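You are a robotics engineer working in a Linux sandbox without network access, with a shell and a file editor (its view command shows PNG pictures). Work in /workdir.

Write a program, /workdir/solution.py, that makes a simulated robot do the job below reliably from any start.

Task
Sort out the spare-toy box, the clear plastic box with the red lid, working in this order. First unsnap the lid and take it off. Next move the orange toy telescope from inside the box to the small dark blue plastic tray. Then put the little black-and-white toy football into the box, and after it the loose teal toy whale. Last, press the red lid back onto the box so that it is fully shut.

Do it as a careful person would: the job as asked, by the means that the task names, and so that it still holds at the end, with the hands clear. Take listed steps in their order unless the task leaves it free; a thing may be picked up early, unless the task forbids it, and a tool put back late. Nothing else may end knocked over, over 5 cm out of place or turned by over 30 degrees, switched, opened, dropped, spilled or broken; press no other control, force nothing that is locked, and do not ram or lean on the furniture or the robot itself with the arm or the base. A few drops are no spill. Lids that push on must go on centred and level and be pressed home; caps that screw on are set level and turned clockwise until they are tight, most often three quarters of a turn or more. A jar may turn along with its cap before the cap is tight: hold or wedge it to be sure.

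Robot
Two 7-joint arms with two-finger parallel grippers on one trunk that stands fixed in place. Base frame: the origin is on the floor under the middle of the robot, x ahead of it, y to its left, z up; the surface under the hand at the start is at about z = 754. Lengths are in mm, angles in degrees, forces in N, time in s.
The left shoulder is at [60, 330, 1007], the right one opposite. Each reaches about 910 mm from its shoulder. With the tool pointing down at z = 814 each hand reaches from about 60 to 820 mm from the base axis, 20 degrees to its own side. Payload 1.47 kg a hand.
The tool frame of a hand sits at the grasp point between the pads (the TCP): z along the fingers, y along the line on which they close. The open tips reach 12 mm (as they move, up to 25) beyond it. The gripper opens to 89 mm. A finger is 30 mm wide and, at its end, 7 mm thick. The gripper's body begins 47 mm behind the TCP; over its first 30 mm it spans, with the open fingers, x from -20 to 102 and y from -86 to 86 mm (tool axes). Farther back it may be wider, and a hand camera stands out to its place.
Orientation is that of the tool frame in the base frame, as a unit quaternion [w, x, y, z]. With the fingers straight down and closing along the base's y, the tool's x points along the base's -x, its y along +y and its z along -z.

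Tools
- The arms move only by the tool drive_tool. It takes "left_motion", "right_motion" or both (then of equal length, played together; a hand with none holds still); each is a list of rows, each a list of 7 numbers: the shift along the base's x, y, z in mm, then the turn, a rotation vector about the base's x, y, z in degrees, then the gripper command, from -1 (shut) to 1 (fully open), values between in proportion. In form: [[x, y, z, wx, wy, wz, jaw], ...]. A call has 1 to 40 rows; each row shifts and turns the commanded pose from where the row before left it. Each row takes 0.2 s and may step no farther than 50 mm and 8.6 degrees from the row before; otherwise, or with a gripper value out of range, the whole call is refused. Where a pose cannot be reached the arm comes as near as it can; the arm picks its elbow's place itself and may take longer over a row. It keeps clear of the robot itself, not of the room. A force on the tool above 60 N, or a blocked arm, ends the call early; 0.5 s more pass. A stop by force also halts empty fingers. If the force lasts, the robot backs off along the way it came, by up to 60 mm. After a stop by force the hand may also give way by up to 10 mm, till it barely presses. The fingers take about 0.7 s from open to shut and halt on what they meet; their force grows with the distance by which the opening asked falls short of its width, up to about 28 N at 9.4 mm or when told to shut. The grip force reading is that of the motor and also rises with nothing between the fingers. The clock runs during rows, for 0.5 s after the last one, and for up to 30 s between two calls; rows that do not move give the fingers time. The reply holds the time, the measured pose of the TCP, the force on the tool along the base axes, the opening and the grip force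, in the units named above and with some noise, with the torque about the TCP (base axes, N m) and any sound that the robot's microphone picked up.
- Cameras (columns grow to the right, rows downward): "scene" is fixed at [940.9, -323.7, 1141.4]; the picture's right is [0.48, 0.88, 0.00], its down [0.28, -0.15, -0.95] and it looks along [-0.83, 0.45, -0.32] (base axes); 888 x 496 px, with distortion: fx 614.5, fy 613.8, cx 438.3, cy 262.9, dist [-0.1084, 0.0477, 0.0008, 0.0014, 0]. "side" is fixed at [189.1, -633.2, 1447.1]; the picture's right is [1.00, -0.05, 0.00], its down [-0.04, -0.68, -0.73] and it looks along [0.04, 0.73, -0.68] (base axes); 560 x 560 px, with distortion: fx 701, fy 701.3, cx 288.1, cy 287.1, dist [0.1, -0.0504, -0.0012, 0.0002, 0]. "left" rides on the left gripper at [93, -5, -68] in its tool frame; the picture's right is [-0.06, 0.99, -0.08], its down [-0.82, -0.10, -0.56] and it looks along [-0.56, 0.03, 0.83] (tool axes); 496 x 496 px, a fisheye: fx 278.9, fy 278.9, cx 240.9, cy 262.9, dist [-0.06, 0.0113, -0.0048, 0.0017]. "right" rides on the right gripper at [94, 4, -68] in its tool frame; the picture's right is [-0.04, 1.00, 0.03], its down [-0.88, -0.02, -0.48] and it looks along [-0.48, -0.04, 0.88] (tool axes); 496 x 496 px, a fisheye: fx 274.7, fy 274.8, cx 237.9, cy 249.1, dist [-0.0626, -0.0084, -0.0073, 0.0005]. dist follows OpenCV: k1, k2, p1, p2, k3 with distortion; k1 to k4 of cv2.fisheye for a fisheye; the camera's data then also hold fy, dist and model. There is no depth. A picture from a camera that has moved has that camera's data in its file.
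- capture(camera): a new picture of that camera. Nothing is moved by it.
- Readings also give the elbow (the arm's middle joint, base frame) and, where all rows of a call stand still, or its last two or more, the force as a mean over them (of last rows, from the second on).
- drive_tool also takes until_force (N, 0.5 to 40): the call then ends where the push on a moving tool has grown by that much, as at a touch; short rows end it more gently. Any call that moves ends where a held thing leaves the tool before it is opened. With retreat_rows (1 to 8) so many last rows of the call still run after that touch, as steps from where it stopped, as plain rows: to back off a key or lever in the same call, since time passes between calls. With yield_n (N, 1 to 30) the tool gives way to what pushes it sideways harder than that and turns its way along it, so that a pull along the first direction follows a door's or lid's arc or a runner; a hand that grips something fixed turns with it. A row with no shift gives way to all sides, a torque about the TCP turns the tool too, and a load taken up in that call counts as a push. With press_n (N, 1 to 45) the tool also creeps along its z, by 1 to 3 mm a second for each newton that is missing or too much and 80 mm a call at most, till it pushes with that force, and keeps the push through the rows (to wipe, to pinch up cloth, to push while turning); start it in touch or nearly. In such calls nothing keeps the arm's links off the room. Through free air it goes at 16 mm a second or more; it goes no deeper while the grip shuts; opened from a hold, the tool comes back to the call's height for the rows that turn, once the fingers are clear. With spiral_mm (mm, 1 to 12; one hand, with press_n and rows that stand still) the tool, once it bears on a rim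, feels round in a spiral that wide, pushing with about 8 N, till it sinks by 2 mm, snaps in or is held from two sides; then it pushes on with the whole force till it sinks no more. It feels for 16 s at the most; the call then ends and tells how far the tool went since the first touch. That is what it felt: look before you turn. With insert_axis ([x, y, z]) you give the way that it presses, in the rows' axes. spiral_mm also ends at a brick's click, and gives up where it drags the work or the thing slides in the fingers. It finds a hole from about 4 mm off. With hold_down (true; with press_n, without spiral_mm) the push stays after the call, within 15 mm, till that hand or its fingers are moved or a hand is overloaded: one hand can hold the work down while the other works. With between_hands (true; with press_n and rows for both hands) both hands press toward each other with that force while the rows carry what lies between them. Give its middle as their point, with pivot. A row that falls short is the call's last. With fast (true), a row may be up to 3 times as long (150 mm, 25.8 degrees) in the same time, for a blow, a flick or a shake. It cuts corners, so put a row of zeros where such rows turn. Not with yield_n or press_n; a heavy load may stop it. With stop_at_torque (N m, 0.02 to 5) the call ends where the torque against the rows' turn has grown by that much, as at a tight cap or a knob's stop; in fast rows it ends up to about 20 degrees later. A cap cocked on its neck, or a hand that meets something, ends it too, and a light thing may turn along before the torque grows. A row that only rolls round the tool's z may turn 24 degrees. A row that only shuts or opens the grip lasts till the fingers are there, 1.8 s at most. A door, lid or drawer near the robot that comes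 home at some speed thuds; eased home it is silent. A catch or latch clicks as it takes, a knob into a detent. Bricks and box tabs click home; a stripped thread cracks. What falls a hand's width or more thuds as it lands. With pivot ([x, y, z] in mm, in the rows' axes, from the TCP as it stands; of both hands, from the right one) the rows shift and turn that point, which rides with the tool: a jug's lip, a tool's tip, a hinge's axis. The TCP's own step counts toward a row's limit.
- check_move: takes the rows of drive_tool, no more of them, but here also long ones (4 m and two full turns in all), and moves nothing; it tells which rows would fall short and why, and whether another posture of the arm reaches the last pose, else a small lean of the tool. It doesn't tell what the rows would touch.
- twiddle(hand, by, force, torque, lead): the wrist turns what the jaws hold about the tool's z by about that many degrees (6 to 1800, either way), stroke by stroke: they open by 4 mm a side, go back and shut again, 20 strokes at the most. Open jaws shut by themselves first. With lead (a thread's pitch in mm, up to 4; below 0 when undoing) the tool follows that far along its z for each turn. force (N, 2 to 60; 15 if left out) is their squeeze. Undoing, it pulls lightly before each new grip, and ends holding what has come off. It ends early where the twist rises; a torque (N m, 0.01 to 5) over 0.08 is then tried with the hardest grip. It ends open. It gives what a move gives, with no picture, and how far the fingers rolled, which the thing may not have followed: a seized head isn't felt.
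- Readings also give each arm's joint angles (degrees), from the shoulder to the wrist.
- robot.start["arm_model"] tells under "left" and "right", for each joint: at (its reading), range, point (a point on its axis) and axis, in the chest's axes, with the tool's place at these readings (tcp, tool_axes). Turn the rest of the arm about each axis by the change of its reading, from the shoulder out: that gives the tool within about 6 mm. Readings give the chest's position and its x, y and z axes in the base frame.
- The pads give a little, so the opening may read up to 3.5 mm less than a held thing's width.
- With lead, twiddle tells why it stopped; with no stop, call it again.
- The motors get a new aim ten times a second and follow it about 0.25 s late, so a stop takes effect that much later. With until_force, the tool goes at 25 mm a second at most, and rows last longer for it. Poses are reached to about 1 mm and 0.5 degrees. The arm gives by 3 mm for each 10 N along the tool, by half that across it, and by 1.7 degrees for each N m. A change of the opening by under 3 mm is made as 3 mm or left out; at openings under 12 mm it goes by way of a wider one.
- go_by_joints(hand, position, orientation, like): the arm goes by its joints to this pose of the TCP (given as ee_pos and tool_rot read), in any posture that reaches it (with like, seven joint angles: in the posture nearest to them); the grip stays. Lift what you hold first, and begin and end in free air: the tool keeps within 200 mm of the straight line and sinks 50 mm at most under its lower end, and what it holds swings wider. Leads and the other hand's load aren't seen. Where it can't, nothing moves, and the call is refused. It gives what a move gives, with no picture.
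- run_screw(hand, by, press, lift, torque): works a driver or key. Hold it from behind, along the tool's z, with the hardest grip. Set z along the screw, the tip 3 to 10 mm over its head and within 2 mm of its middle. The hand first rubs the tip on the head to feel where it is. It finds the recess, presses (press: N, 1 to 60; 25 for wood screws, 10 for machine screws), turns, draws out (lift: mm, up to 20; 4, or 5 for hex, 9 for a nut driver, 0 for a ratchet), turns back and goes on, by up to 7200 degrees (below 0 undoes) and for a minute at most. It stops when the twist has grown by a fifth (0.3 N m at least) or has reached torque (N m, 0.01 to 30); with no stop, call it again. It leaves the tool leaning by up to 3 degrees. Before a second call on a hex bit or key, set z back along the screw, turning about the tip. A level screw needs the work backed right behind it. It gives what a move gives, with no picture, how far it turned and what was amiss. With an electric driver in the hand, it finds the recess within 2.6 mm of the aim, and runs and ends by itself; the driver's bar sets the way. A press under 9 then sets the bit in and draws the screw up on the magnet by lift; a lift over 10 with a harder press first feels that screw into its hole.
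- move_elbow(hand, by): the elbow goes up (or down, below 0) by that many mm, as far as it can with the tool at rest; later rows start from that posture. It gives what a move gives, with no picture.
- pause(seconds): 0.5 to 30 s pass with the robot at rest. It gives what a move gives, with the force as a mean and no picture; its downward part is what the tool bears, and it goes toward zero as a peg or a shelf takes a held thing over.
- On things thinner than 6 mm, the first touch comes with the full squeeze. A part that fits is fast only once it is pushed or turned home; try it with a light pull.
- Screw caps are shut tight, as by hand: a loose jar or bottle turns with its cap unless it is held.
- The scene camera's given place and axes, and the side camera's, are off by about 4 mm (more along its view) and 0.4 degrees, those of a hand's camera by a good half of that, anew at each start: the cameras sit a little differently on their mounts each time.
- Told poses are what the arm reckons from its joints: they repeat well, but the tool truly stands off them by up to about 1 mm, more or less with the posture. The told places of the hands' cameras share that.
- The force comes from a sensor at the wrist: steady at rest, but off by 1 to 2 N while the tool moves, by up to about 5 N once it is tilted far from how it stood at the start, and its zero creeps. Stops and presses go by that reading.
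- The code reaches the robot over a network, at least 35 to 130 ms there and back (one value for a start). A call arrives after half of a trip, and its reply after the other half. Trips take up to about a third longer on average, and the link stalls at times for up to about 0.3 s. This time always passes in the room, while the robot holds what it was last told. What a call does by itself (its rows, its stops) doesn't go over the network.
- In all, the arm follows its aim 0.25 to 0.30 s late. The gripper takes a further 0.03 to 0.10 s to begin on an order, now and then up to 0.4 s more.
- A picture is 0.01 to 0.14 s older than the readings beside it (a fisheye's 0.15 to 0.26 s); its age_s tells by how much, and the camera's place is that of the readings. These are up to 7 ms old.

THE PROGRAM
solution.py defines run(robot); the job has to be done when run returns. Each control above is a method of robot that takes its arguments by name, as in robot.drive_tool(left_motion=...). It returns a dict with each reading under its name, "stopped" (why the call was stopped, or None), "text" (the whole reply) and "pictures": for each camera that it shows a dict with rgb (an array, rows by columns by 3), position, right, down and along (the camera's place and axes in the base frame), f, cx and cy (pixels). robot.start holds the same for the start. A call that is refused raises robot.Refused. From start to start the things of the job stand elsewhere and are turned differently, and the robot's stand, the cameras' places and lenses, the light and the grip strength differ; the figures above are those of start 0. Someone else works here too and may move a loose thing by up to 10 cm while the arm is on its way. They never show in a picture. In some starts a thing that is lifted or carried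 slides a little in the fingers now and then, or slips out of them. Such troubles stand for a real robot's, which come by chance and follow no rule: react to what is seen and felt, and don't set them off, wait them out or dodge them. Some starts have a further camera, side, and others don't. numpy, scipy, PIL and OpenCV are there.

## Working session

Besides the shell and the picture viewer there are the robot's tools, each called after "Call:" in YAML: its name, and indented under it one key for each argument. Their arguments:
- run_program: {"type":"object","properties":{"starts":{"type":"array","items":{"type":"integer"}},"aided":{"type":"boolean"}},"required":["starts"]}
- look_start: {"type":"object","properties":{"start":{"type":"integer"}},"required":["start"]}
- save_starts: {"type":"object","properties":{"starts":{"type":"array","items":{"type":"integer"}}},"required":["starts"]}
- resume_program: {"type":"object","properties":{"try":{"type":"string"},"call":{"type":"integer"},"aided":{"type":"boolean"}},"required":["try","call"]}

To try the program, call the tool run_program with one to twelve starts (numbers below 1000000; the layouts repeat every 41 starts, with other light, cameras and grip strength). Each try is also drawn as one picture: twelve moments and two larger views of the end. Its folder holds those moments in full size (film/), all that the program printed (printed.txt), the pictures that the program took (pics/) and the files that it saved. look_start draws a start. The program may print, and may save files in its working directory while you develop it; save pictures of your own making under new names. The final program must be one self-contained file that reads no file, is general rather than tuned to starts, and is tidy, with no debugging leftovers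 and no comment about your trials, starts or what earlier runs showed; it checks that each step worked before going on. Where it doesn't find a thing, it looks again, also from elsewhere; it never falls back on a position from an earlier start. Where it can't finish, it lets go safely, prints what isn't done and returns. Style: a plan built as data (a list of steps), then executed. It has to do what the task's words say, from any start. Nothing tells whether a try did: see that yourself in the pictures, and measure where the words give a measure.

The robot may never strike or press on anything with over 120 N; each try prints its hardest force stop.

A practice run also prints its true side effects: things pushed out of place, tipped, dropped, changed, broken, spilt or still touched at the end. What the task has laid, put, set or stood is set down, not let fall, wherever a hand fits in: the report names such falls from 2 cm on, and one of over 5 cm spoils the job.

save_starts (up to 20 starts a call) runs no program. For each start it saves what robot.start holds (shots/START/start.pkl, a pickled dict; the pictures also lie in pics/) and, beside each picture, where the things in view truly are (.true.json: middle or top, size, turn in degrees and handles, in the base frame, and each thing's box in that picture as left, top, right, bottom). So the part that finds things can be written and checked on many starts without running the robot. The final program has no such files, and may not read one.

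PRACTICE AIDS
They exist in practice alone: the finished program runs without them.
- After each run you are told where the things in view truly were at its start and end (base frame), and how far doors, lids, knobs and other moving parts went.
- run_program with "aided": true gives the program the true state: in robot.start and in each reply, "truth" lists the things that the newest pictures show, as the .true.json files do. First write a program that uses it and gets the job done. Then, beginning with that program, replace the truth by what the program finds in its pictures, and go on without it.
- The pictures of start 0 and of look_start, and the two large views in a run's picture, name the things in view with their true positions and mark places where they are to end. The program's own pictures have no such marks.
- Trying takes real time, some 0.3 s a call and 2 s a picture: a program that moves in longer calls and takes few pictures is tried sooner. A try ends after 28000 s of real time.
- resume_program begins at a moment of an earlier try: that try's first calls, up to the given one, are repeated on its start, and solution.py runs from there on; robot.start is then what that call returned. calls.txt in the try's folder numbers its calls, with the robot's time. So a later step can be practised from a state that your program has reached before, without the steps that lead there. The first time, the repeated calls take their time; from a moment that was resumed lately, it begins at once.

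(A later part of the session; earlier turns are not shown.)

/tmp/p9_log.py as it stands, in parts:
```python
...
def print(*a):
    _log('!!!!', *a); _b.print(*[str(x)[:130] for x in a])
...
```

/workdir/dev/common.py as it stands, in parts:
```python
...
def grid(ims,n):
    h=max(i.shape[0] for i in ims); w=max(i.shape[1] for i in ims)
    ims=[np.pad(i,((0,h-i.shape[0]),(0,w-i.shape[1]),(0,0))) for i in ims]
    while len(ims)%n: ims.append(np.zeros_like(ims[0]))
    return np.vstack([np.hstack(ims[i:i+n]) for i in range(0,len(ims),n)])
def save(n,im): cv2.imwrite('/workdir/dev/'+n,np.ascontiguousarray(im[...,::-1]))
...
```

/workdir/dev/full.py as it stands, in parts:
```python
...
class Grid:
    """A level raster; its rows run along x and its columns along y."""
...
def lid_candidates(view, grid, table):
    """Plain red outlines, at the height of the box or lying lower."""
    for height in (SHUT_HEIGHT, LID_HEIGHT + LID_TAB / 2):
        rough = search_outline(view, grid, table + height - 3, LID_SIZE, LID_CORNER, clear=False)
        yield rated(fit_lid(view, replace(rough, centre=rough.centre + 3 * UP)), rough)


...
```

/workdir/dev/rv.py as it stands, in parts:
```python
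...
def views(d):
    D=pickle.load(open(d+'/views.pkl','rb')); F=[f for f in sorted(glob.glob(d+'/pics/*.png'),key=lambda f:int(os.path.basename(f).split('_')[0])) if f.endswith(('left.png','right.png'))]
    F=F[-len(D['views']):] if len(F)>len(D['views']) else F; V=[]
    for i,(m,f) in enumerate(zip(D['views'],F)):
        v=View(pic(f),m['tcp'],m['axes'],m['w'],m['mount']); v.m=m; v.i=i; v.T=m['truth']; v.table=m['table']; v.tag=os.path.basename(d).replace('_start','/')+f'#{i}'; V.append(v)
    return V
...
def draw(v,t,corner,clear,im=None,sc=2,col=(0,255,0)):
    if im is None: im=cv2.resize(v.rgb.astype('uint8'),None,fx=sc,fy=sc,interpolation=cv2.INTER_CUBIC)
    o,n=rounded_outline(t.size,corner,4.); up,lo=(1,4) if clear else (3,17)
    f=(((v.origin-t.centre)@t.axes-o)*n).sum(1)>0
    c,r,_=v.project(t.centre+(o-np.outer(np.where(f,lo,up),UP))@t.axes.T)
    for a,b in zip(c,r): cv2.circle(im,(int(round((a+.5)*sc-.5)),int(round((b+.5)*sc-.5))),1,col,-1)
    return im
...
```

Call:
run_program:
  starts: [48,51,79,41,42,46,53,62]
  aided: true

```text
start 48: the program ran to its end; ended at 219 s after 109 calls; force stops 0; side effects: none; picture: runs/030_start48/film.png
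truly, at the start (base frame, mm): spare toy box middle [420.0, 45.0, 779.0], turned 160.0 degrees; toy telescope middle [420.0, 45.0, 762.0], turned 70.0 degrees; toy tray top [341.0, -220.0, 752.0], turned 2.0 degrees; toy football middle [472.0, -337.0, 757.0], turned -124.0 degrees; spares box top [420.0, 45.0, 752.0], turned 160.0 degrees; toy whale middle [502.0, -215.0, 756.0], turned 69.0 degrees; lid middle [420.0, 45.0, 808.0], turned 160.0 degrees; small tray middle [341.0, -220.0, 760.0], turned 2.0 degrees; wrapped card stack middle [721.0, 86.0, 779.0], turned -110.0 degrees; wrapped card stack middle [720.0, 85.0, 771.0], turned -109.0 degrees; wrapped card stack middle [720.0, 86.0, 763.0], turned -110.0 degrees; wrapped card stack middle [718.0, 165.0, 779.0], turned 160.0 degrees; wrapped card stack middle [720.0, 85.0, 754.0], turned -109.0 degrees; wrapped card stack middle [717.0, 164.0, 771.0], turned 161.0 degrees; wrapped card stack middle [717.0, 166.0, 763.0], turned 160.0 degrees; bag of card stacks middle [735.0, 126.0, 766.0]
truly, at the end (base frame, mm): spare toy box middle [416.0, 20.0, 779.0], turned 160.0 degrees; toy telescope middle [344.0, -224.0, 762.0], turned 2.0 degrees; toy tray top [341.0, -220.0, 752.0], turned 2.0 degrees; toy football middle [388.0, 34.0, 761.0], turned -30.0 degrees; spares box top [416.0, 20.0, 752.0], turned 160.0 degrees; toy whale middle [448.0, 12.0, 760.0], turned 0.0 degrees; small tray middle [341.0, -220.0, 760.0], turned 2.0 degrees; mug middle [595.0, -482.0, 792.0], turned 81.0 degrees; ink-stained blank top lid tab middle [563.0, 362.0, 749.0], turned to 0.0 degrees (shut 0.0, open 90.0); ink-stained blank top right dust flap middle [572.0, 388.0, 750.0], turned to 0.0 degrees (shut -30.0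, open 110.0); sponge middle [591.0, 514.0, 765.0]; ink-stained blank top lid middle [577.0, 366.0, 749.0], turned to 90.0 degrees (shut 0.0, open 100.0); ink-stained blank top left dust flap middle [592.0, 329.0, 749.0], turned to -0.0 degrees (shut -30.0, open 110.0); ink-stained blank side panel middle [620.0, 404.0, 750.0], turned to 3.0 degrees (shut 3.0, open 90.0); flask cup middle [733.0, -442.0, 980.0], turned 148.0 degrees; ink-stained blank middle [627.0, 383.0, 749.0], turned 108.0 degrees
truly, parts that move: ink-stained blank top lid tab turns from 0 (shut) to 90 (open) degrees: 0 at the start, 0 to 0 on the way, 0 at the end; ink-stained blank top left dust flap turns from -30 (shut) to 110 (open) degrees: -0 at the start, -0 to -0 on the way, -0 at the end; ink-stained blank top lid turns from 0 (shut) to 100 (open) degrees: 90 at the start, 90 to 90 on the way, 90 at the end; ink-stained blank top right dust flap turns from -30 (shut) to 110 (open) degrees: 0 at the start, 0 to 0 on the way, 0 at the end; ink-stained blank barcode panel turns from 1 (shut) to 179 (open) degrees: 3 at the start, 3 to 3 on the way, 3 at the end; ink-stained blank front panel turns from 1 (shut) to 179 (open) degrees: 3 at the start, 3 to 3 on the way, 3 at the end; ink-stained blank side panel turns from 3 (shut) to 90 (open) degrees: 3 at the start, 3 to 3 on the way, 3 at the end; top green flat box blank top lid tab turns from 0 (shut) to 90 (open) degrees: -0 at the start, -0 to -0 on the way, -0 at the end

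start 51: the program ran to its end; ended at 216 s after 107 calls; force stops 0; side effects: none; picture: runs/030_start51/film.png
truly, at the start (base frame, mm): spare toy box middle [450.0, 174.0, 787.0], turned -176.0 degrees; toy telescope middle [450.0, 174.0, 771.0], turned 94.0 degrees; toy tray top [532.0, 37.0, 761.0], turned -153.0 degrees; toy football middle [358.0, 92.0, 765.0], turned 88.0 degrees; spares box top [450.0, 174.0, 761.0], turned -176.0 degrees; toy whale middle [561.0, -154.0, 765.0], turned 32.0 degrees; lid middle [450.0, 174.0, 816.0], turned -176.0 degrees; ink-stained blank top lid tab middle [522.0, 479.0, 757.0], turned to 0.0 degrees (shut 0.0, open 90.0); ink-stained blank top left dust flap middle [555.0, 450.0, 758.0], turned to -0.0 degrees (shut -30.0, open 110.0); small tray middle [532.0, 37.0, 769.0], turned -153.0 degrees; ink-stained blank top lid middle [535.0, 485.0, 757.0], turned to 90.0 degrees (shut 0.0, open 100.0); ink-stained blank top right dust flap middle [528.0, 506.0, 759.0], turned to 0.0 degrees (shut -30.0, open 110.0); ink-stained blank barcode panel middle [600.0, 472.0, 758.0], turned to 3.0 degrees (shut 1.0, open 179.0); ink-stained blank front panel middle [591.0, 491.0, 759.0], turned to 3.0 degrees (shut 1.0, open 179.0); ink-stained blank side panel middle [573.0, 528.0, 759.0], turned to 3.0 degrees (shut 3.0, open 90.0); flask cup middle [796.0, -286.0, 989.0], turned 119.0 degrees
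truly, at the end (base frame, mm): spare toy box middle [448.0, 168.0, 787.0], turned -178.0 degrees; toy telescope middle [534.0, 41.0, 771.0], turned 34.0 degrees; toy tray top [532.0, 37.0, 761.0], turned -153.0 degrees; toy football middle [419.0, 167.0, 769.0], turned -52.0 degrees; spares box top [448.0, 168.0, 761.0], turned -178.0 degrees; toy whale middle [480.0, 174.0, 769.0], turned 25.0 degrees; ink-stained blank top lid tab middle [522.0, 479.0, 757.0], turned to 0.0 degrees (shut 0.0, open 90.0); ink-stained blank top right dust flap middle [528.0, 506.0, 759.0], turned to 0.0 degrees (shut -30.0, open 110.0); ink-stained blank top lid middle [535.0, 485.0, 757.0], turned to 90.0 degrees (shut 0.0, open 100.0); ink-stained blank top left dust flap middle [555.0, 450.0, 758.0], turned to -0.0 degrees (shut -30.0, open 110.0); lid middle [448.0, 168.0, 816.0], turned -178.0 degrees; ink-stained blank side panel middle [573.0, 528.0, 759.0], turned to 3.0 degrees (shut 3.0, open 90.0); ink-stained blank middle [583.0, 508.0, 757.0], turned 116.0 degrees; ink-stained blank front panel middle [591.0, 491.0, 759.0], turned to 3.0 degrees (shut 1.0, open 179.0); ink-stained blank barcode panel middle [600.0, 472.0, 758.0], turned to 3.0 degrees (shut 1.0, open 179.0); sponge middle [553.0, 663.0, 773.0]
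truly, parts that move: ink-stained blank top lid tab turns from 0 (shut) to 90 (open) degrees: 0 at the start, 0 to 0 on the way, 0 at the end; ink-stained blank top left dust flap turns from -30 (shut) to 110 (open) degrees: -0 at the start, -0 to -0 on the way, -0 at the end; ink-stained blank top lid turns from 0 (shut) to 100 (open) degrees: 90 at the start, 90 to 90 on the way, 90 at the end; ink-stained blank top right dust flap turns from -30 (shut) to 110 (open) degrees: 0 at the start, 0 to 0 on the way, 0 at the end; ink-stained blank barcode panel turns from 1 (shut) to 179 (open) degrees: 3 at the start, 3 to 3 on the way, 3 at the end; ink-stained blank front panel turns from 1 (shut) to 179 (open) degrees: 3 at the start, 3 to 3 on the way, 3 at the end; ink-stained blank side panel turns from 3 (shut) to 90 (open) degrees: 3 at the start, 3 to 3 on the way, 3 at the end; ink-stained blank bottom flap turns from 0 (shut) to 100 (open) degrees: 90 at the start, 90 to 90 on the way, 90 at the end

start 79: the program ran to its end; ended at 207 s after 108 calls; force stops 0; side effects: none; picture: runs/030_start79/film.png
truly, at the start (base frame, mm): spare toy box middle [381.0, 58.0, 777.0], turned 160.0 degrees; toy telescope middle [381.0, 58.0, 761.0], turned 70.0 degrees; toy tray top [412.0, -303.0, 751.0], turned -141.0 degrees; toy football middle [274.0, -316.0, 755.0], turned -18.0 degrees; spares box top [381.0, 58.0, 751.0], turned 160.0 degrees; toy whale middle [316.0, -201.0, 754.0], turned 122.0 degrees; lid middle [381.0, 58.0, 806.0], turned 160.0 degrees; small tray middle [412.0, -303.0, 760.0], turned -141.0 degrees; flask cup middle [658.0, -444.0, 979.0], turned 88.0 degrees; vacuum flask middle [658.0, -444.0, 873.0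], turned 88.0 degrees; toy spade middle [665.0, -188.0, 750.0], turned 169.0 degrees; mug middle [561.0, -570.0, 796.0], turned 87.0 degrees; toy dinosaur middle [684.0, -194.0, 752.0], turned 99.0 degrees; wrapped card stack middle [678.0, 102.0, 779.0], turned -110.0 degrees; wrapped card stack middle [674.0, 181.0, 779.0], turned 160.0 degrees; wrapped card stack middle [678.0, 101.0, 770.0], turned -108.0 degrees
truly, at the end (base frame, mm): spare toy box middle [381.0, 50.0, 777.0], turned 169.0 degrees; toy telescope middle [414.0, -301.0, 761.0], turned 39.0 degrees; toy tray top [412.0, -303.0, 751.0], turned -141.0 degrees; toy football middle [353.0, 58.0, 759.0], turned 7.0 degrees; spares box top [381.0, 50.0, 751.0], turned 169.0 degrees; toy whale middle [408.0, 41.0, 758.0], turned -172.0 degrees; small tray middle [412.0, -303.0, 760.0], turned -141.0 degrees; flask cup middle [658.0, -444.0, 979.0], turned 88.0 degrees; ink-stained blank top right dust flap middle [526.0, 402.0, 748.0], turned to 0.0 degrees (shut -30.0, open 110.0); ink-stained blank top lid tab middle [518.0, 375.0, 747.0], turned to 0.0 degrees (shut 0.0, open 90.0); sponge middle [543.0, 528.0, 763.0]; ink-stained blank top lid middle [531.0, 380.0, 747.0], turned to 90.0 degrees (shut 0.0, open 100.0); mug middle [561.0, -570.0, 796.0], turned 87.0 degrees; ink-stained blank top left dust flap middle [547.0, 343.0, 748.0], turned to -0.0 degrees (shut -30.0, open 110.0); vacuum flask middle [658.0, -444.0, 873.0], turned 88.0 degrees; ink-stained blank side panel middle [574.0, 418.0, 748.0], turned to 3.0 degrees (shut 3.0, open 90.0)
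truly, parts that move: ink-stained blank top left dust flap turns from -30 (shut) to 110 (open) degrees: -0 at the start, -0 to -0 on the way, -0 at the end; ink-stained blank top lid tab turns from 0 (shut) to 90 (open) degrees: 0 at the start, 0 to 0 on the way, 0 at the end; ink-stained blank top lid turns from 0 (shut) to 100 (open) degrees: 90 at the start, 90 to 90 on the way, 90 at the end; ink-stained blank top right dust flap turns from -30 (shut) to 110 (open) degrees: 0 at the start, 0 to 0 on the way, 0 at the end; ink-stained blank front panel turns from 1 (shut) to 179 (open) degrees: 3 at the start, 3 to 3 on the way, 3 at the end; ink-stained blank side panel turns from 3 (shut) to 90 (open) degrees: 3 at the start, 3 to 3 on the way, 3 at the end; ink-stained blank barcode panel turns from 1 (shut) to 179 (open) degrees: 3 at the start, 3 to 3 on the way, 3 at the end; top green flat box blank top lid tab turns from 0 (shut) to 90 (open) degrees: -0 at the start, -0 to -0 on the way, -0 at the end

start 41: the program ran to its end; ended at 218 s after 109 calls; force stops 0; side effects: none; picture: runs/030_start41/film.png
truly, at the start (base frame, mm): spare toy box middle [359.0, 164.0, 785.0], turned -166.0 degrees; toy telescope middle [359.0, 164.0, 768.0], turned 104.0 degrees; toy tray top [306.0, -182.0, 758.0], turned -130.0 degrees; toy football middle [229.0, -9.0, 763.0], turned 17.0 degrees; spares box top [359.0, 164.0, 758.0], turned -166.0 degrees; toy whale middle [357.0, 58.0, 762.0], turned -34.0 degrees; lid middle [359.0, 164.0, 814.0], turned -166.0 degrees; flask cup middle [604.0, -333.0, 986.0], turned 122.0 degrees; wrapped card stack middle [650.0, 303.0, 786.0], turned 164.0 degrees; wrapped card stack middle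 [659.0, 225.0, 786.0], turned -106.0 degrees; wrapped card stack middle [649.0, 302.0, 777.0], turned 165.0 degrees; wrapped card stack middle [658.0, 223.0, 777.0], turned -105.0 degrees; wrapped card stack middle [649.0, 303.0, 769.0], turned 164.0 degrees; wrapped card stack middle [659.0, 224.0, 769.0], turned -106.0 degrees; ink-stained blank top left dust flap middle [511.0, 475.0, 755.0], turned to -0.0 degrees (shut -30.0, open 110.0); wrapped card stack middle [649.0, 302.0, 760.0], turned 165.0 degrees
truly, at the end (base frame, mm): spare toy box middle [361.0, 157.0, 785.0], turned -168.0 degrees; toy telescope middle [307.0, -180.0, 768.0], turned 50.0 degrees; toy tray top [305.0, -182.0, 758.0], turned -130.0 degrees; toy football middle [331.0, 153.0, 767.0], turned 40.0 degrees; spares box top [361.0, 157.0, 758.0], turned -168.0 degrees; toy whale middle [392.0, 168.0, 766.0], turned 29.0 degrees; mug middle [519.0, -415.0, 800.0], turned 22.0 degrees; flask cup middle [604.0, -333.0, 986.0], turned 122.0 degrees; ink-stained blank top left dust flap middle [511.0, 475.0, 755.0], turned to -0.0 degrees (shut -30.0, open 110.0); ink-stained blank top lid tab middle [507.0, 519.0, 755.0], turned to 0.0 degrees (shut 0.0, open 90.0); vacuum flask middle [604.0, -333.0, 881.0], turned 122.0 degrees; ink-stained blank top lid middle [521.0, 514.0, 755.0], turned to 90.0 degrees (shut 0.0, open 100.0); lid middle [361.0, 157.0, 814.0], turned -168.0 degrees; ink-stained blank top right dust flap middle [530.0, 535.0, 756.0], turned to 0.0 degrees (shut -30.0, open 110.0); sponge middle [497.0, 641.0, 771.0]; small tray middle [305.0, -182.0, 766.0], turned -130.0 degrees
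truly, parts that move: ink-stained blank top left dust flap turns from -30 (shut) to 110 (open) degrees: -0 at the start, -0 to -0 on the way, -0 at the end; ink-stained blank top lid tab turns from 0 (shut) to 90 (open) degrees: 0 at the start, 0 to 0 on the way, 0 at the end; ink-stained blank top lid turns from 0 (shut) to 100 (open) degrees: 90 at the start, 90 to 90 on the way, 90 at the end; ink-stained blank front panel turns from 1 (shut) to 179 (open) degrees: 3 at the start, 3 to 3 on the way, 3 at the end; ink-stained blank top right dust flap turns from -30 (shut) to 110 (open) degrees: 0 at the start, 0 to 0 on the way, 0 at the end; ink-stained blank side panel turns from 3 (shut) to 90 (open) degrees: 3 at the start, 3 to 3 on the way, 3 at the end; ink-stained blank bottom flap turns from 0 (shut) to 100 (open) degrees: 90 at the start, 90 to 90 on the way, 90 at the end
press the lid back onto the box: the lid does not sit on the box

start 42: the program ran to its end; ended at 241 s after 122 calls; force stops 0; side effects: none; picture: runs/030_start42/film.png
truly, at the start (base frame, mm): spare toy box middle [526.0, 190.0, 771.0], turned 166.0 degrees; toy telescope middle [526.0, 190.0, 754.0], turned 76.0 degrees; toy tray top [436.0, -129.0, 744.0], turned -153.0 degrees; toy football middle [402.0, 82.0, 749.0], turned -24.0 degrees; spares box top [526.0, 190.0, 744.0], turned 166.0 degrees; toy whale middle [595.0, -188.0, 748.0], turned 153.0 degrees; lid middle [526.0, 190.0, 800.0], turned 166.0 degrees; small tray middle [436.0, -129.0, 753.0], turned -153.0 degrees; flask cup middle [722.0, -265.0, 972.0], turned 81.0 degrees; vacuum flask middle [722.0, -265.0, 867.0], turned 81.0 degrees
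truly, at the end (base frame, mm): spare toy box middle [526.0, 185.0, 771.0], turned 167.0 degrees; toy telescope middle [438.0, -128.0, 754.0], turned 26.0 degrees; toy tray top [436.0, -129.0, 744.0], turned -153.0 degrees; toy football middle [500.0, 202.0, 753.0], turned -7.0 degrees; spares box top [526.0, 185.0, 744.0], turned 167.0 degrees; toy whale middle [551.0, 176.0, 752.0], turned -178.0 degrees; mug middle [594.0, -404.0, 792.0], turned 66.0 degrees; lid middle [525.0, 185.0, 801.0], turned 167.0 degrees
truly, parts that move: ink-stained blank top lid tab turns from 0 (shut) to 90 (open) degrees: 0 at the start, 0 to 0 on the way, 0 at the end; ink-stained blank top right dust flap turns from -30 (shut) to 110 (open) degrees: 0 at the start, 0 to 0 on the way, 0 at the end; ink-stained blank top lid turns from 0 (shut) to 100 (open) degrees: 90 at the start, 90 to 90 on the way, 90 at the end; ink-stained blank top left dust flap turns from -30 (shut) to 110 (open) degrees: -0 at the start, -0 to -0 on the way, -0 at the end; ink-stained blank side panel turns from 3 (shut) to 90 (open) degrees: 3 at the start, 3 to 3 on the way, 3 at the end; ink-stained blank front panel turns from 1 (shut) to 179 (open) degrees: 3 at the start, 3 to 3 on the way, 3 at the end; ink-stained blank barcode panel turns from 1 (shut) to 179 (open) degrees: 3 at the start, 3 to 3 on the way, 3 at the end; top green flat box blank top lid tab turns from 0 (shut) to 90 (open) degrees: -0 at the start, -0 to -0 on the way, -0 at the end

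start 46: the program ran to its end; ended at 226 s after 122 calls; force stops 0; side effects: none; picture: runs/030_start46/film.png
truly, at the start (base frame, mm): spare toy box middle [442.0, 130.0, 786.0], turned 157.0 degrees; toy telescope middle [442.0, 130.0, 770.0], turned 67.0 degrees; toy tray top [346.0, -28.0, 760.0], turned -101.0 degrees; toy football middle [413.0, -212.0, 764.0], turned -119.0 degrees; spares box top [442.0, 130.0, 760.0], turned 157.0 degrees; toy whale middle [416.0, -262.0, 764.0], turned -74.0 degrees; lid middle [442.0, 130.0, 815.0], turned 157.0 degrees; small tray middle [346.0, -28.0, 769.0], turned -101.0 degrees; flask cup middle [706.0, -396.0, 988.0], turned 73.0 degrees; mug middle [532.0, -441.0, 804.0], turned 2.0 degrees; vacuum flask middle [706.0, -396.0, 882.0], turned 73.0 degrees; ink-stained blank top left dust flap middle [574.0, 365.0, 757.0], turned to -0.0 degrees (shut -30.0, open 110.0); ink-stained blank top lid tab middle [545.0, 397.0, 756.0], turned to 0.0 degrees (shut 0.0, open 90.0); ink-stained blank top lid middle [559.0, 402.0, 756.0], turned to 90.0 degrees (shut 0.0, open 100.0); ink-stained blank top right dust flap middle [554.0, 424.0, 758.0], turned to 0.0 degrees (shut -30.0, open 110.0); toy spade middle [716.0, -134.0, 759.0], turned 166.0 degrees
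truly, at the end (base frame, mm): spare toy box middle [461.0, 110.0, 786.0], turned 174.0 degrees; toy telescope middle [347.0, -25.0, 770.0], turned 79.0 degrees; toy tray top [346.0, -28.0, 760.0], turned -101.0 degrees; toy football middle [433.0, 137.0, 768.0], turned 97.0 degrees; spares box top [461.0, 110.0, 760.0], turned 174.0 degrees; toy whale middle [495.0, 109.0, 767.0], turned 15.0 degrees; mug middle [532.0, -441.0, 804.0], turned 2.0 degrees; ink-stained blank top lid tab middle [545.0, 397.0, 756.0], turned to 0.0 degrees (shut 0.0, open 90.0); ink-stained blank top right dust flap middle [554.0, 424.0, 758.0], turned to 0.0 degrees (shut -30.0, open 110.0); ink-stained blank top lid middle [559.0, 402.0, 756.0], turned to 90.0 degrees (shut 0.0, open 100.0); ink-stained blank top left dust flap middle [574.0, 365.0, 757.0], turned to -0.0 degrees (shut -30.0, open 110.0); flask cup middle [706.0, -396.0, 988.0], turned 73.0 degrees; ink-stained blank side panel middle [602.0, 440.0, 758.0], turned to 3.0 degrees (shut 3.0, open 90.0); ink-stained blank middle [609.0, 420.0, 756.0], turned 109.0 degrees; ink-stained blank front panel middle [615.0, 402.0, 758.0], turned to 3.0 degrees (shut 1.0, open 179.0); ink-stained blank barcode panel middle [622.0, 381.0, 757.0], turned to 3.0 degrees (shut 1.0, open 179.0)
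truly, parts that move: ink-stained blank top left dust flap turns from -30 (shut) to 110 (open) degrees: -0 at the start, -0 to -0 on the way, -0 at the end; ink-stained blank top lid tab turns from 0 (shut) to 90 (open) degrees: 0 at the start, 0 to 0 on the way, 0 at the end; ink-stained blank top lid turns from 0 (shut) to 100 (open) degrees: 90 at the start, 90 to 90 on the way, 90 at the end; ink-stained blank top right dust flap turns from -30 (shut) to 110 (open) degrees: 0 at the start, 0 to 0 on the way, 0 at the end; ink-stained blank front panel turns from 1 (shut) to 179 (open) degrees: 3 at the start, 3 to 3 on the way, 3 at the end; ink-stained blank side panel turns from 3 (shut) to 90 (open) degrees: 3 at the start, 3 to 3 on the way, 3 at the end; ink-stained blank barcode panel turns from 1 (shut) to 179 (open) degrees: 3 at the start, 3 to 3 on the way, 3 at the end
press the lid back onto the box: the left arm was stopped in row 8 (left hand): the held thing left the tool; the commanded pose i

start 53: the program ran to its end; ended at 204 s after 107 calls; force stops 0; side effects: none; picture: runs/030_start53/film.png
truly, at the start (base frame, mm): spare toy box middle [412.0, 164.0, 780.0], turned 170.0 degrees; toy telescope middle [412.0, 164.0, 764.0], turned 80.0 degrees; toy tray top [403.0, -178.0, 754.0], turned 168.0 degrees; toy football middle [363.0, 49.0, 758.0], turned -143.0 degrees; spares box top [412.0, 164.0, 754.0], turned 170.0 degrees; toy whale middle [422.0, -64.0, 758.0], turned -157.0 degrees; lid middle [412.0, 164.0, 809.0], turned 170.0 degrees; small tray middle [403.0, -178.0, 762.0], turned 168.0 degrees; toy spade middle [692.0, -96.0, 753.0], turned 167.0 degrees; flask cup middle [718.0, -371.0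, 982.0], turned 151.0 degrees; toy dinosaur middle [711.0, -103.0, 755.0], turned 97.0 degrees; toy fish middle [717.0, -19.0, 757.0], turned -66.0 degrees; toy bear middle [736.0, -96.0, 755.0], turned 137.0 degrees; toy bear middle [706.0, 17.0, 757.0], turned -136.0 degrees; ink-stained blank top lid tab middle [585.0, 434.0, 750.0], turned to 0.0 degrees (shut 0.0, open 90.0); mug middle [586.0, -398.0, 798.0], turned 103.0 degrees
truly, at the end (base frame, mm): spare toy box middle [421.0, 153.0, 780.0], turned -173.0 degrees; toy telescope middle [406.0, -184.0, 764.0], turned -12.0 degrees; toy tray top [403.0, -178.0, 754.0], turned 168.0 degrees; toy football middle [392.0, 155.0, 762.0], turned -48.0 degrees; spares box top [421.0, 153.0, 754.0], turned -173.0 degrees; toy whale middle [449.0, 156.0, 761.0], turned -155.0 degrees; mug middle [586.0, -398.0, 798.0], turned 103.0 degrees; lid middle [421.0, 153.0, 809.0], turned -173.0 degrees; ink-stained blank top right dust flap middle [569.0, 457.0, 752.0], turned to 0.0 degrees (shut -30.0, open 110.0); small tray middle [403.0, -178.0, 762.0], turned 168.0 degrees; ink-stained blank top lid tab middle [585.0, 434.0, 750.0], turned to 0.0 degrees (shut 0.0, open 90.0); ink-stained blank side panel middle [585.0, 505.0, 752.0], turned to 3.0 degrees (shut 3.0, open 90.0); ink-stained blank top lid middle [590.0, 447.0, 750.0], turned to 90.0 degrees (shut 0.0, open 100.0); flask cup middle [718.0, -371.0, 982.0], turned 151.0 degrees; ink-stained blank front panel middle [624.0, 492.0, 752.0], turned to 3.0 degrees (shut 1.0, open 179.0); sponge middle [599.0, 625.0, 766.0]
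truly, parts that move: ink-stained blank top lid tab turns from 0 (shut) to 90 (open) degrees: 0 at the start, 0 to 0 on the way, 0 at the end; ink-stained blank top right dust flap turns from -30 (shut) to 110 (open) degrees: 0 at the start, 0 to 0 on the way, 0 at the end; ink-stained blank top lid turns from 0 (shut) to 100 (open) degrees: 90 at the start, 90 to 90 on the way, 90 at the end; ink-stained blank side panel turns from 3 (shut) to 90 (open) degrees: 3 at the start, 3 to 3 on the way, 3 at the end; ink-stained blank front panel turns from 1 (shut) to 179 (open) degrees: 3 at the start, 3 to 3 on the way, 3 at the end; ink-stained blank bottom flap turns from 0 (shut) to 100 (open) degrees: 90 at the start, 90 to 90 on the way, 90 at the end; ink-stained blank bottom flap tab turns from 0 (shut) to 90 (open) degrees: 0 at the start, 0 to 0 on the way, 0 at the end
press the lid back onto the box: the left arm was stopped in row 9 (left hand): the held thing left the tool; the commanded pose i

start 62: the program ran to its end; ended at 212 s after 109 calls; force stops 0; side effects: none; picture: runs/030_start62/film.png
truly, at the start (base frame, mm): spare toy box middle [382.0, 174.0, 785.0], turned -177.0 degrees; toy telescope middle [382.0, 174.0, 769.0], turned 93.0 degrees; toy tray top [335.0, -198.0, 759.0], turned 30.0 degrees; toy football middle [363.0, 101.0, 763.0], turned -171.0 degrees; spares box top [382.0, 174.0, 759.0], turned -177.0 degrees; toy whale middle [373.0, -58.0, 762.0], turned -71.0 degrees; small tray middle [335.0, -198.0, 767.0], turned 30.0 degrees; lid middle [382.0, 174.0, 814.0], turned -177.0 degrees; flask cup middle [709.0, -341.0, 987.0], turned 167.0 degrees; toy spade middle [684.0, -44.0, 758.0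], turned 174.0 degrees; vacuum flask middle [709.0, -341.0, 881.0], turned 167.0 degrees; toy dinosaur middle [703.0, -49.0, 760.0], turned 104.0 degrees; toy bear middle [728.0, -39.0, 760.0], turned 144.0 degrees; toy fish middle [699.0, 36.0, 761.0], turned -59.0 degrees; toy bear middle [684.0, 70.0, 761.0], turned -130.0 degrees; toy horse middle [746.0, -59.0, 758.0], turned -66.0 degrees
truly, at the end (base frame, mm): spare toy box middle [385.0, 183.0, 785.0], turned -168.0 degrees; toy telescope middle [338.0, -196.0, 768.0], turned 30.0 degrees; toy tray top [335.0, -198.0, 759.0], turned 30.0 degrees; toy football middle [355.0, 178.0, 767.0], turned -151.0 degrees; spares box top [385.0, 183.0, 759.0], turned -168.0 degrees; toy whale middle [416.0, 191.0, 766.0], turned 32.0 degrees; lid middle [385.0, 183.0, 814.0], turned -168.0 degrees; mug middle [564.0, -429.0, 806.0], turned 119.0 degrees; small tray middle [335.0, -198.0, 767.0], turned 30.0 degrees; sponge middle [506.0, 660.0, 771.0]; ink-stained blank side panel middle [585.0, 513.0, 756.0], turned to 3.0 degrees (shut 3.0, open 90.0); ink-stained blank top lid tab middle [595.0, 443.0, 755.0], turned to 0.0 degrees (shut 0.0, open 90.0); ink-stained blank top lid middle [597.0, 457.0, 755.0], turned to 90.0 degrees (shut 0.0, open 100.0); ink-stained blank front panel middle [625.0, 506.0, 757.0], turned to 3.0 degrees (shut 1.0, open 179.0)
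truly, parts that move: ink-stained blank top lid tab turns from 0 (shut) to 90 (open) degrees: 0 at the start, 0 to 0 on the way, 0 at the end; ink-stained blank top lid turns from 0 (shut) to 100 (open) degrees: 90 at the start, 90 to 90 on the way, 90 at the end; ink-stained blank side panel turns from 3 (shut) to 90 (open) degrees: 3 at the start, 3 to 3 on the way, 3 at the end; ink-stained blank front panel turns from 1 (shut) to 179 (open) degrees: 3 at the start, 3 to 3 on the way, 3 at the end
```

```bash
cd /workdir/dev && python3 hk.py 030; cd ../runs; grep -c "out of reach" 030*/log.txt | tr '\n' ' '; echo; grep -B7 -A12 "does not sit" 030_start41/log.txt | sed 's/ q \[[^]]*\]//' | cut -c1-150; echo; grep -B3 -A200 "held thing left" 030_start46/log.txt | grep "TRUTH\|spot\|!!!\|heard" | grep -v "football\|whale"| sed 's/ q \[[^]]*\]//' | cut -c1-130; echo; grep -H "press_lid" 030*/log.txt | grep heard | sed 's/ q \[[^]]*\]//' | cut -c1-150
```

```text
0/41 s0.91 pitch 0.1 pinchz 17.5 hang 6.6 z0 91.6 mv [-0.1 -1.2  0.4] z [-2.7, -21.3, -26.3] -T ['-0.3', '0.1'] lid [(72, '9'), (61, '1')] 
0/42 s0.85 pitch 0.5 pinchz 17.4 hang 6.0 z0 92.0 mv [-0.4 -1.1  1.5] z [-1.7, -22.3, -27.3] -T ['0.2', '0.7'] lid [(71, '7'), (61, '0')] 
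0/46 s0.94 pitch 0.6 pinchz 17.6 hang 5.7 z0 91.7 mv [-0.1 -0.7  3.1] z [-1.8, -21.3, -26.7] -T ['0.4', '1.1'] lid [(73, '9'), (61, '1')] 
0/48 s0.94 pitch 0.5 pinchz 18.2 hang 6.1 z0 93.1 mv [-0.4 -1.4  0.1] z [-3.2, -22.2, -27.6] -T ['-0.3', '0.3'] lid [(72, '8'), (61, '0')] 
0/51 s0.92 pitch 0.6 pinchz 19.0 hang 6.9 z0 92.9 mv [ 0.5 -0.7  2.5] z [-2.5, -21.1, -26.5] -T ['-0.4', '0.8'] lid [(72, '7'), (61, '0')] 
0/53 s0.91 pitch 0.1 pinchz 17.4 hang 6.7 z0 91.7 mv [-0.2 -0.1  1. ] z [-2.6, -21.5, -22.9] -- ['-0.2', '-0.2'] lid [(71, '7'), (61, '0')] 
0/62 s0.79 pitch 0.9 pinchz 16.9 hang 5.4 z0 91.4 mv [ 0.8 -0.6  3. ] z [-3.1, -21.9, -27.0] -T ['-0.3', '-0.4'] lid [(72, '8'), (61, '0')] 
0/79 s0.92 pitch 0.4 pinchz 17.8 hang 6.5 z0 91.5 mv [ 0.  -0.9  0.1] z [-2.2, -21.2, -26.3] -T ['0.6', '0.5'] lid [(71, '7'), (61, '0')] 
030_start41/log.txt:0 030_start42/log.txt:0 030_start46/log.txt:0 030_start48/log.txt:0 030_start51/log.txt:0 030_start53/log.txt:0 030_start62/log.txt:0 030_start79/log.txt:0 
      TRUTH lid [361. 156. 816.] -168.0 1 [806.0, 826.0]
98 199.1 hook_lid<put_on_lid L [351.  197.2 820.3] h-168 F [-0.8  0.6  0.1] w12.1 TOUCH
99 200.1 release<put_on_lid L [351.  197.2 820.3] h-168 F [-0.3  0.8 -0.2] w22.9 
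100 201.1 release<put_on_lid L [350.2 197.5 844.7] h-168 F [-0.4  0.1  0.3] w22.9 
101 202.2 travel<locate L [311.1 145.1 905.7] h-168 F [-0.3  0.1 -0.2] w23.2 
102 LOOK #21 left
      spot lid [359.7 152.1 826. ] h11.3 tilt[8.2 1.4] s0.55 ERR [-1.3 -3.9] -0.7
!!!! press the lid back onto the box: the lid does not sit on the box
103 205.0 travel<locate L [310.6 141.6 905.8] h-169 F [0.1 0.7 0.2] w23.2 
104 LOOK #22 left
      spot lid [359.7 155.  822.9] h11.3 tilt[-0.6 -0.5] s0.74 ERR [-1.3 -1. ] -0.7
105 208.2 travel<touch_lid L [359.4 155.8 841. ] h-169 F [-0.6  0.4  0.1] w0.0 
106 211.1 touch_lid<lid_is_seated L [360.1 155.1 819.5] h-169 F [-0.3  0.7  0.9] w0.0 TOUCH
      TRUTH spare toy box [367. 153. 784.] -168.0 0 [754.0, 815.0]
      TRUTH toy football [338. 149. 767.] 41.0 14 [756.0, 778.0]
      TRUTH toy whale [398. 164. 766.] 29.0 0 [758.0, 773.0]
      TRUTH lid [367. 153. 814.] -168.0 0 [805.0, 822.0]
107 213.7 press_lid<shut_box L [365.7 151.9 817.7] h-169 F [-7.9  3.6 41. ] w0.0  heard: snap
      TRUTH spare toy box [361. 157. 785.] -168.0 0 [754.0, 815.0]
      TRUTH toy football [331. 153. 767.] 40.0 17 [755.0, 779.0]

      TRUTH lid [472. 241. 769.] 174.0 3 [756.0, 783.0]
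!!!! press the lid back onto the box: the left arm was stopped in row 8 (left hand): the held thing left the tool; the commanded p
      spot lid [472.3 241.9 778.2] h-6.3 tilt[0.6 3. ] s1.00 ERR [0.3 0.9] -0.3
      spot box [459.6 115.8 817.9] h-5.8 tilt[0. 0.] s1.00 ERR [0.6 0.8] 0.2
      spot lid [472.1 241.2 778.8] h-6.4 tilt[1.1 3.2] s0.94 ERR [0.1 0.2] -0.4
      TRUTH lid [474. 251. 845.] 174.0 1 [836.0, 855.0]
      TRUTH lid [459. 116. 842.] 174.0 1 [832.0, 853.0]
      TRUTH lid [458. 124. 848.] 174.0 9 [832.0, 865.0]
      TRUTH lid [460. 114. 829.] 174.0 9 [812.0, 845.0]
      TRUTH lid [460. 111. 817.] 174.0 1 [808.0, 827.0]
      spot lid [458.8 111.7 825.6] h-5.9 tilt[ 0.2 -0.3] s0.88 ERR [-1.2  0.7] 0.1
120 221.5 press_lid<shut_box L [463.6 108.3 818.3] h174 F [-8.5  5.2 38.8] w0.0  heard: snap

030_start41/log.txt:107 213.7 press_lid<shut_box L [365.7 151.9 817.7] h-169 F [-7.9  3.6 41. ] w0.0  heard: snap
030_start42/log.txt:121 238.7 press_lid<shut_box L [525.1 184.5 825.6] h167 F [0.  0.2 0. ] w0.0  heard: snap
030_start46/log.txt:120 221.5 press_lid<shut_box L [463.6 108.3 818.3] h174 F [-8.5  5.2 38.8] w0.0  heard: snap
030_start48/log.txt:107 214.0 press_lid<shut_box L [420.2  15.7 811. ] h160 F [-7.1  7.6 40.6] w0.0  heard: snap
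030_start51/log.txt:105 211.6 press_lid<shut_box L [455.5 165.4 820.8] h-178 F [-4.9  1.5 39.9] w0.0  heard: snap
030_start53/log.txt:105 199.8 press_lid<shut_box L [426.2 151.3 812.1] h-173 F [-7.9  2.6 37.4] w0.0  heard: snap
030_start62/log.txt:107 207.5 press_lid<shut_box L [384.4 183.7 816.6] h-168 F [-13.9   7.2  40. ] w0.0  heard: snap
030_start79/log.txt:106 201.8 press_lid<shut_box L [380.   49.  809.5] h168 F [-10.6  10.   38.5] w0.0  heard: snap
```

```bash
cd /workdir/dev && tail -32 ../runs/030_start42/log.txt | sed 's/ q \[[^]]*\]//' | cut -c1-250; python3 - <<'E'
from rv import *
V=views('/workdir/runs/030_start41'); ims=[]
for i in (21,22):
    v=V[i]; t=v.T['lid']; C=list(lid_candidates(v,Grid(t['c'],215,2.),v.table)); b=max(C,key=lambda x:x.score); print(C)
    ims.append(draw(v,b,28,False,sc=2))
save('a.png',grid(ims,2))
E
```

```text
103 LOOK #21 left
      spot lid [538.  132.3 810.5] h-13.4 tilt[-0.5 -0.1] s0.91 ERR [-1.  -0.7] -0.4
104 209.3 travel<touch_lid L [537.7 132.4 826. ] h167 F [-0.1  0.2 -0.1] w0.0 
105 212.3 touch_lid<lid_is_seated L [538.1 132.5 804.4] h167 F [0.1 0.  0.7] w0.0 TOUCH
106 213.4 travel<pinch L [538.  132.3 825.6] h167 F [ 0.3 -0.2  0.2] w0.0 
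107 214.9 travel<pinch L [547.8 173.6 830.4] h167 F [-0.1  0.1  0.2] w22.0 
108 LOOK #22 left
      fit lid [537.5 132.1 810.9] h-13.2 tilt[-0.3 -0. ] s0.99 ERR [-1.5 -0.9] -0.2 moved [-0.5 -0.2  0.4]
109 216.4 pinch<return_box L [547.8 173.6 819.1] h167 F [0.  0.1 0.3] w22.0 
110 219.2 pinch<return_box L [547.5 173.5 805. ] h167 F [-0.1 -0.1  0.6] w22.0 TOUCH
111 220.1 pinch<return_box L [547.8 173.4 804.9] h167 F [0.2 0.1 2.3] w22.0 
112 221.3 pinch<return_box L [547.6 172.8 805.2] h166 F [-0.2 -0.4  3. ] w12.0 
      TRUTH spare toy box [527. 186. 771.] 167.0 0 [740.0, 801.0]
      TRUTH toy football [500. 200. 753.] 0.0 42 [739.0, 766.0]
      TRUTH toy whale [552. 177. 752.] -178.0 0 [744.0, 760.0]
      TRUTH lid [527. 187. 801.] 167.0 0 [792.0, 810.0]
113 224.1 slide_box<return_box L [535.6 228.8 805.4] h167 F [ 0.6 -1.9  3. ] w12.0 
114 225.1 release<return_box L [535.1 230.9 804.9] h167 F [-0.1  0.9  3.3] w23.2 
115 226.2 release<return_box L [535.2 229.8 828.9] h167 F [-0.1  0.2  0.2] w23.2 
116 227.4 travel<locate L [476.7 200.  888.9] h167 F [0.1 0.2 0.2] w23.2 
117 LOOK #23 left
      spot lid [525.  184.1 810.6] h-12.8 tilt[ 0.7 -0.6] s0.98 ERR [-1.  -0.9] 0.2
118 230.1 travel<touch_lid L [525.1 184.  826.8] h167 F [-0.1  0.3  0.3] w0.0 
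119 233.4 touch_lid<press_lid L [525.4 184.6 804.6] h167 F [-0.1  0.2  0.8] w0.0 TOUCH
      TRUTH lid [529. 184. 801.] 167.0 0 [792.0, 809.0]
120 236.1 press_lid<shut_box L [528.2 183.9 803.3] h167 F [-14.    5.1  39.4] w0.0 
      TRUTH lid [525. 185. 801.] 167.0 0 [793.0, 809.0]
121 238.7 press_lid<shut_box L [525.1 184.5 825.6] h167 F [0.  0.2 0. ] w0.0  heard: snap
     table 740.5 mounts [ 0.9 -1.8 -0.1  0.2 -0.1 -0.3] [ 2.7  0.4  0.6 -0.4 -0.  -0.2]
====  take the hands clear
122 241.2 travel<rest L [ 299.2  449.5 1010. ] h-153 F [ 0.3  0.4 -0.5] w0.0 
     table 740.5 mounts [ 0.9 -1.8 -0.1  0.2 -0.1 -0.3] [ 2.7  0.4  0.6 -0.4 -0.  -0.2]
[Thing(centre=array([360.2, 154.7, 823. ]), heading=np.float64(11.345418498008508), size=(170.0, 97.5), score=0.7133639331963282, tilt=array([-0.7, -0.5,  0. ])), Thing(centre=array([357.7, 169.3, 781.6]), heading=np.float64(12.003976419802116), size=(170.0, 97.5), score=0.4156369460769, tilt=array([-12.7,  -0.6,   0. ]))]
[Thing(centre=array([359.2, 152. , 825.8]), heading=np.float64(11.346287943011127), size=(170.0, 97.5), score=0.5234376078919518, tilt=array([9. , 1.4, 0. ])), Thing(centre=array([357.2, 170.8, 782.1]), heading=np.float64(12.349125332822783), size=(170.0, 97.5), score=0.39576564696330774, tilt=array([-13. ,  -0.4,   0. ]))]
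```

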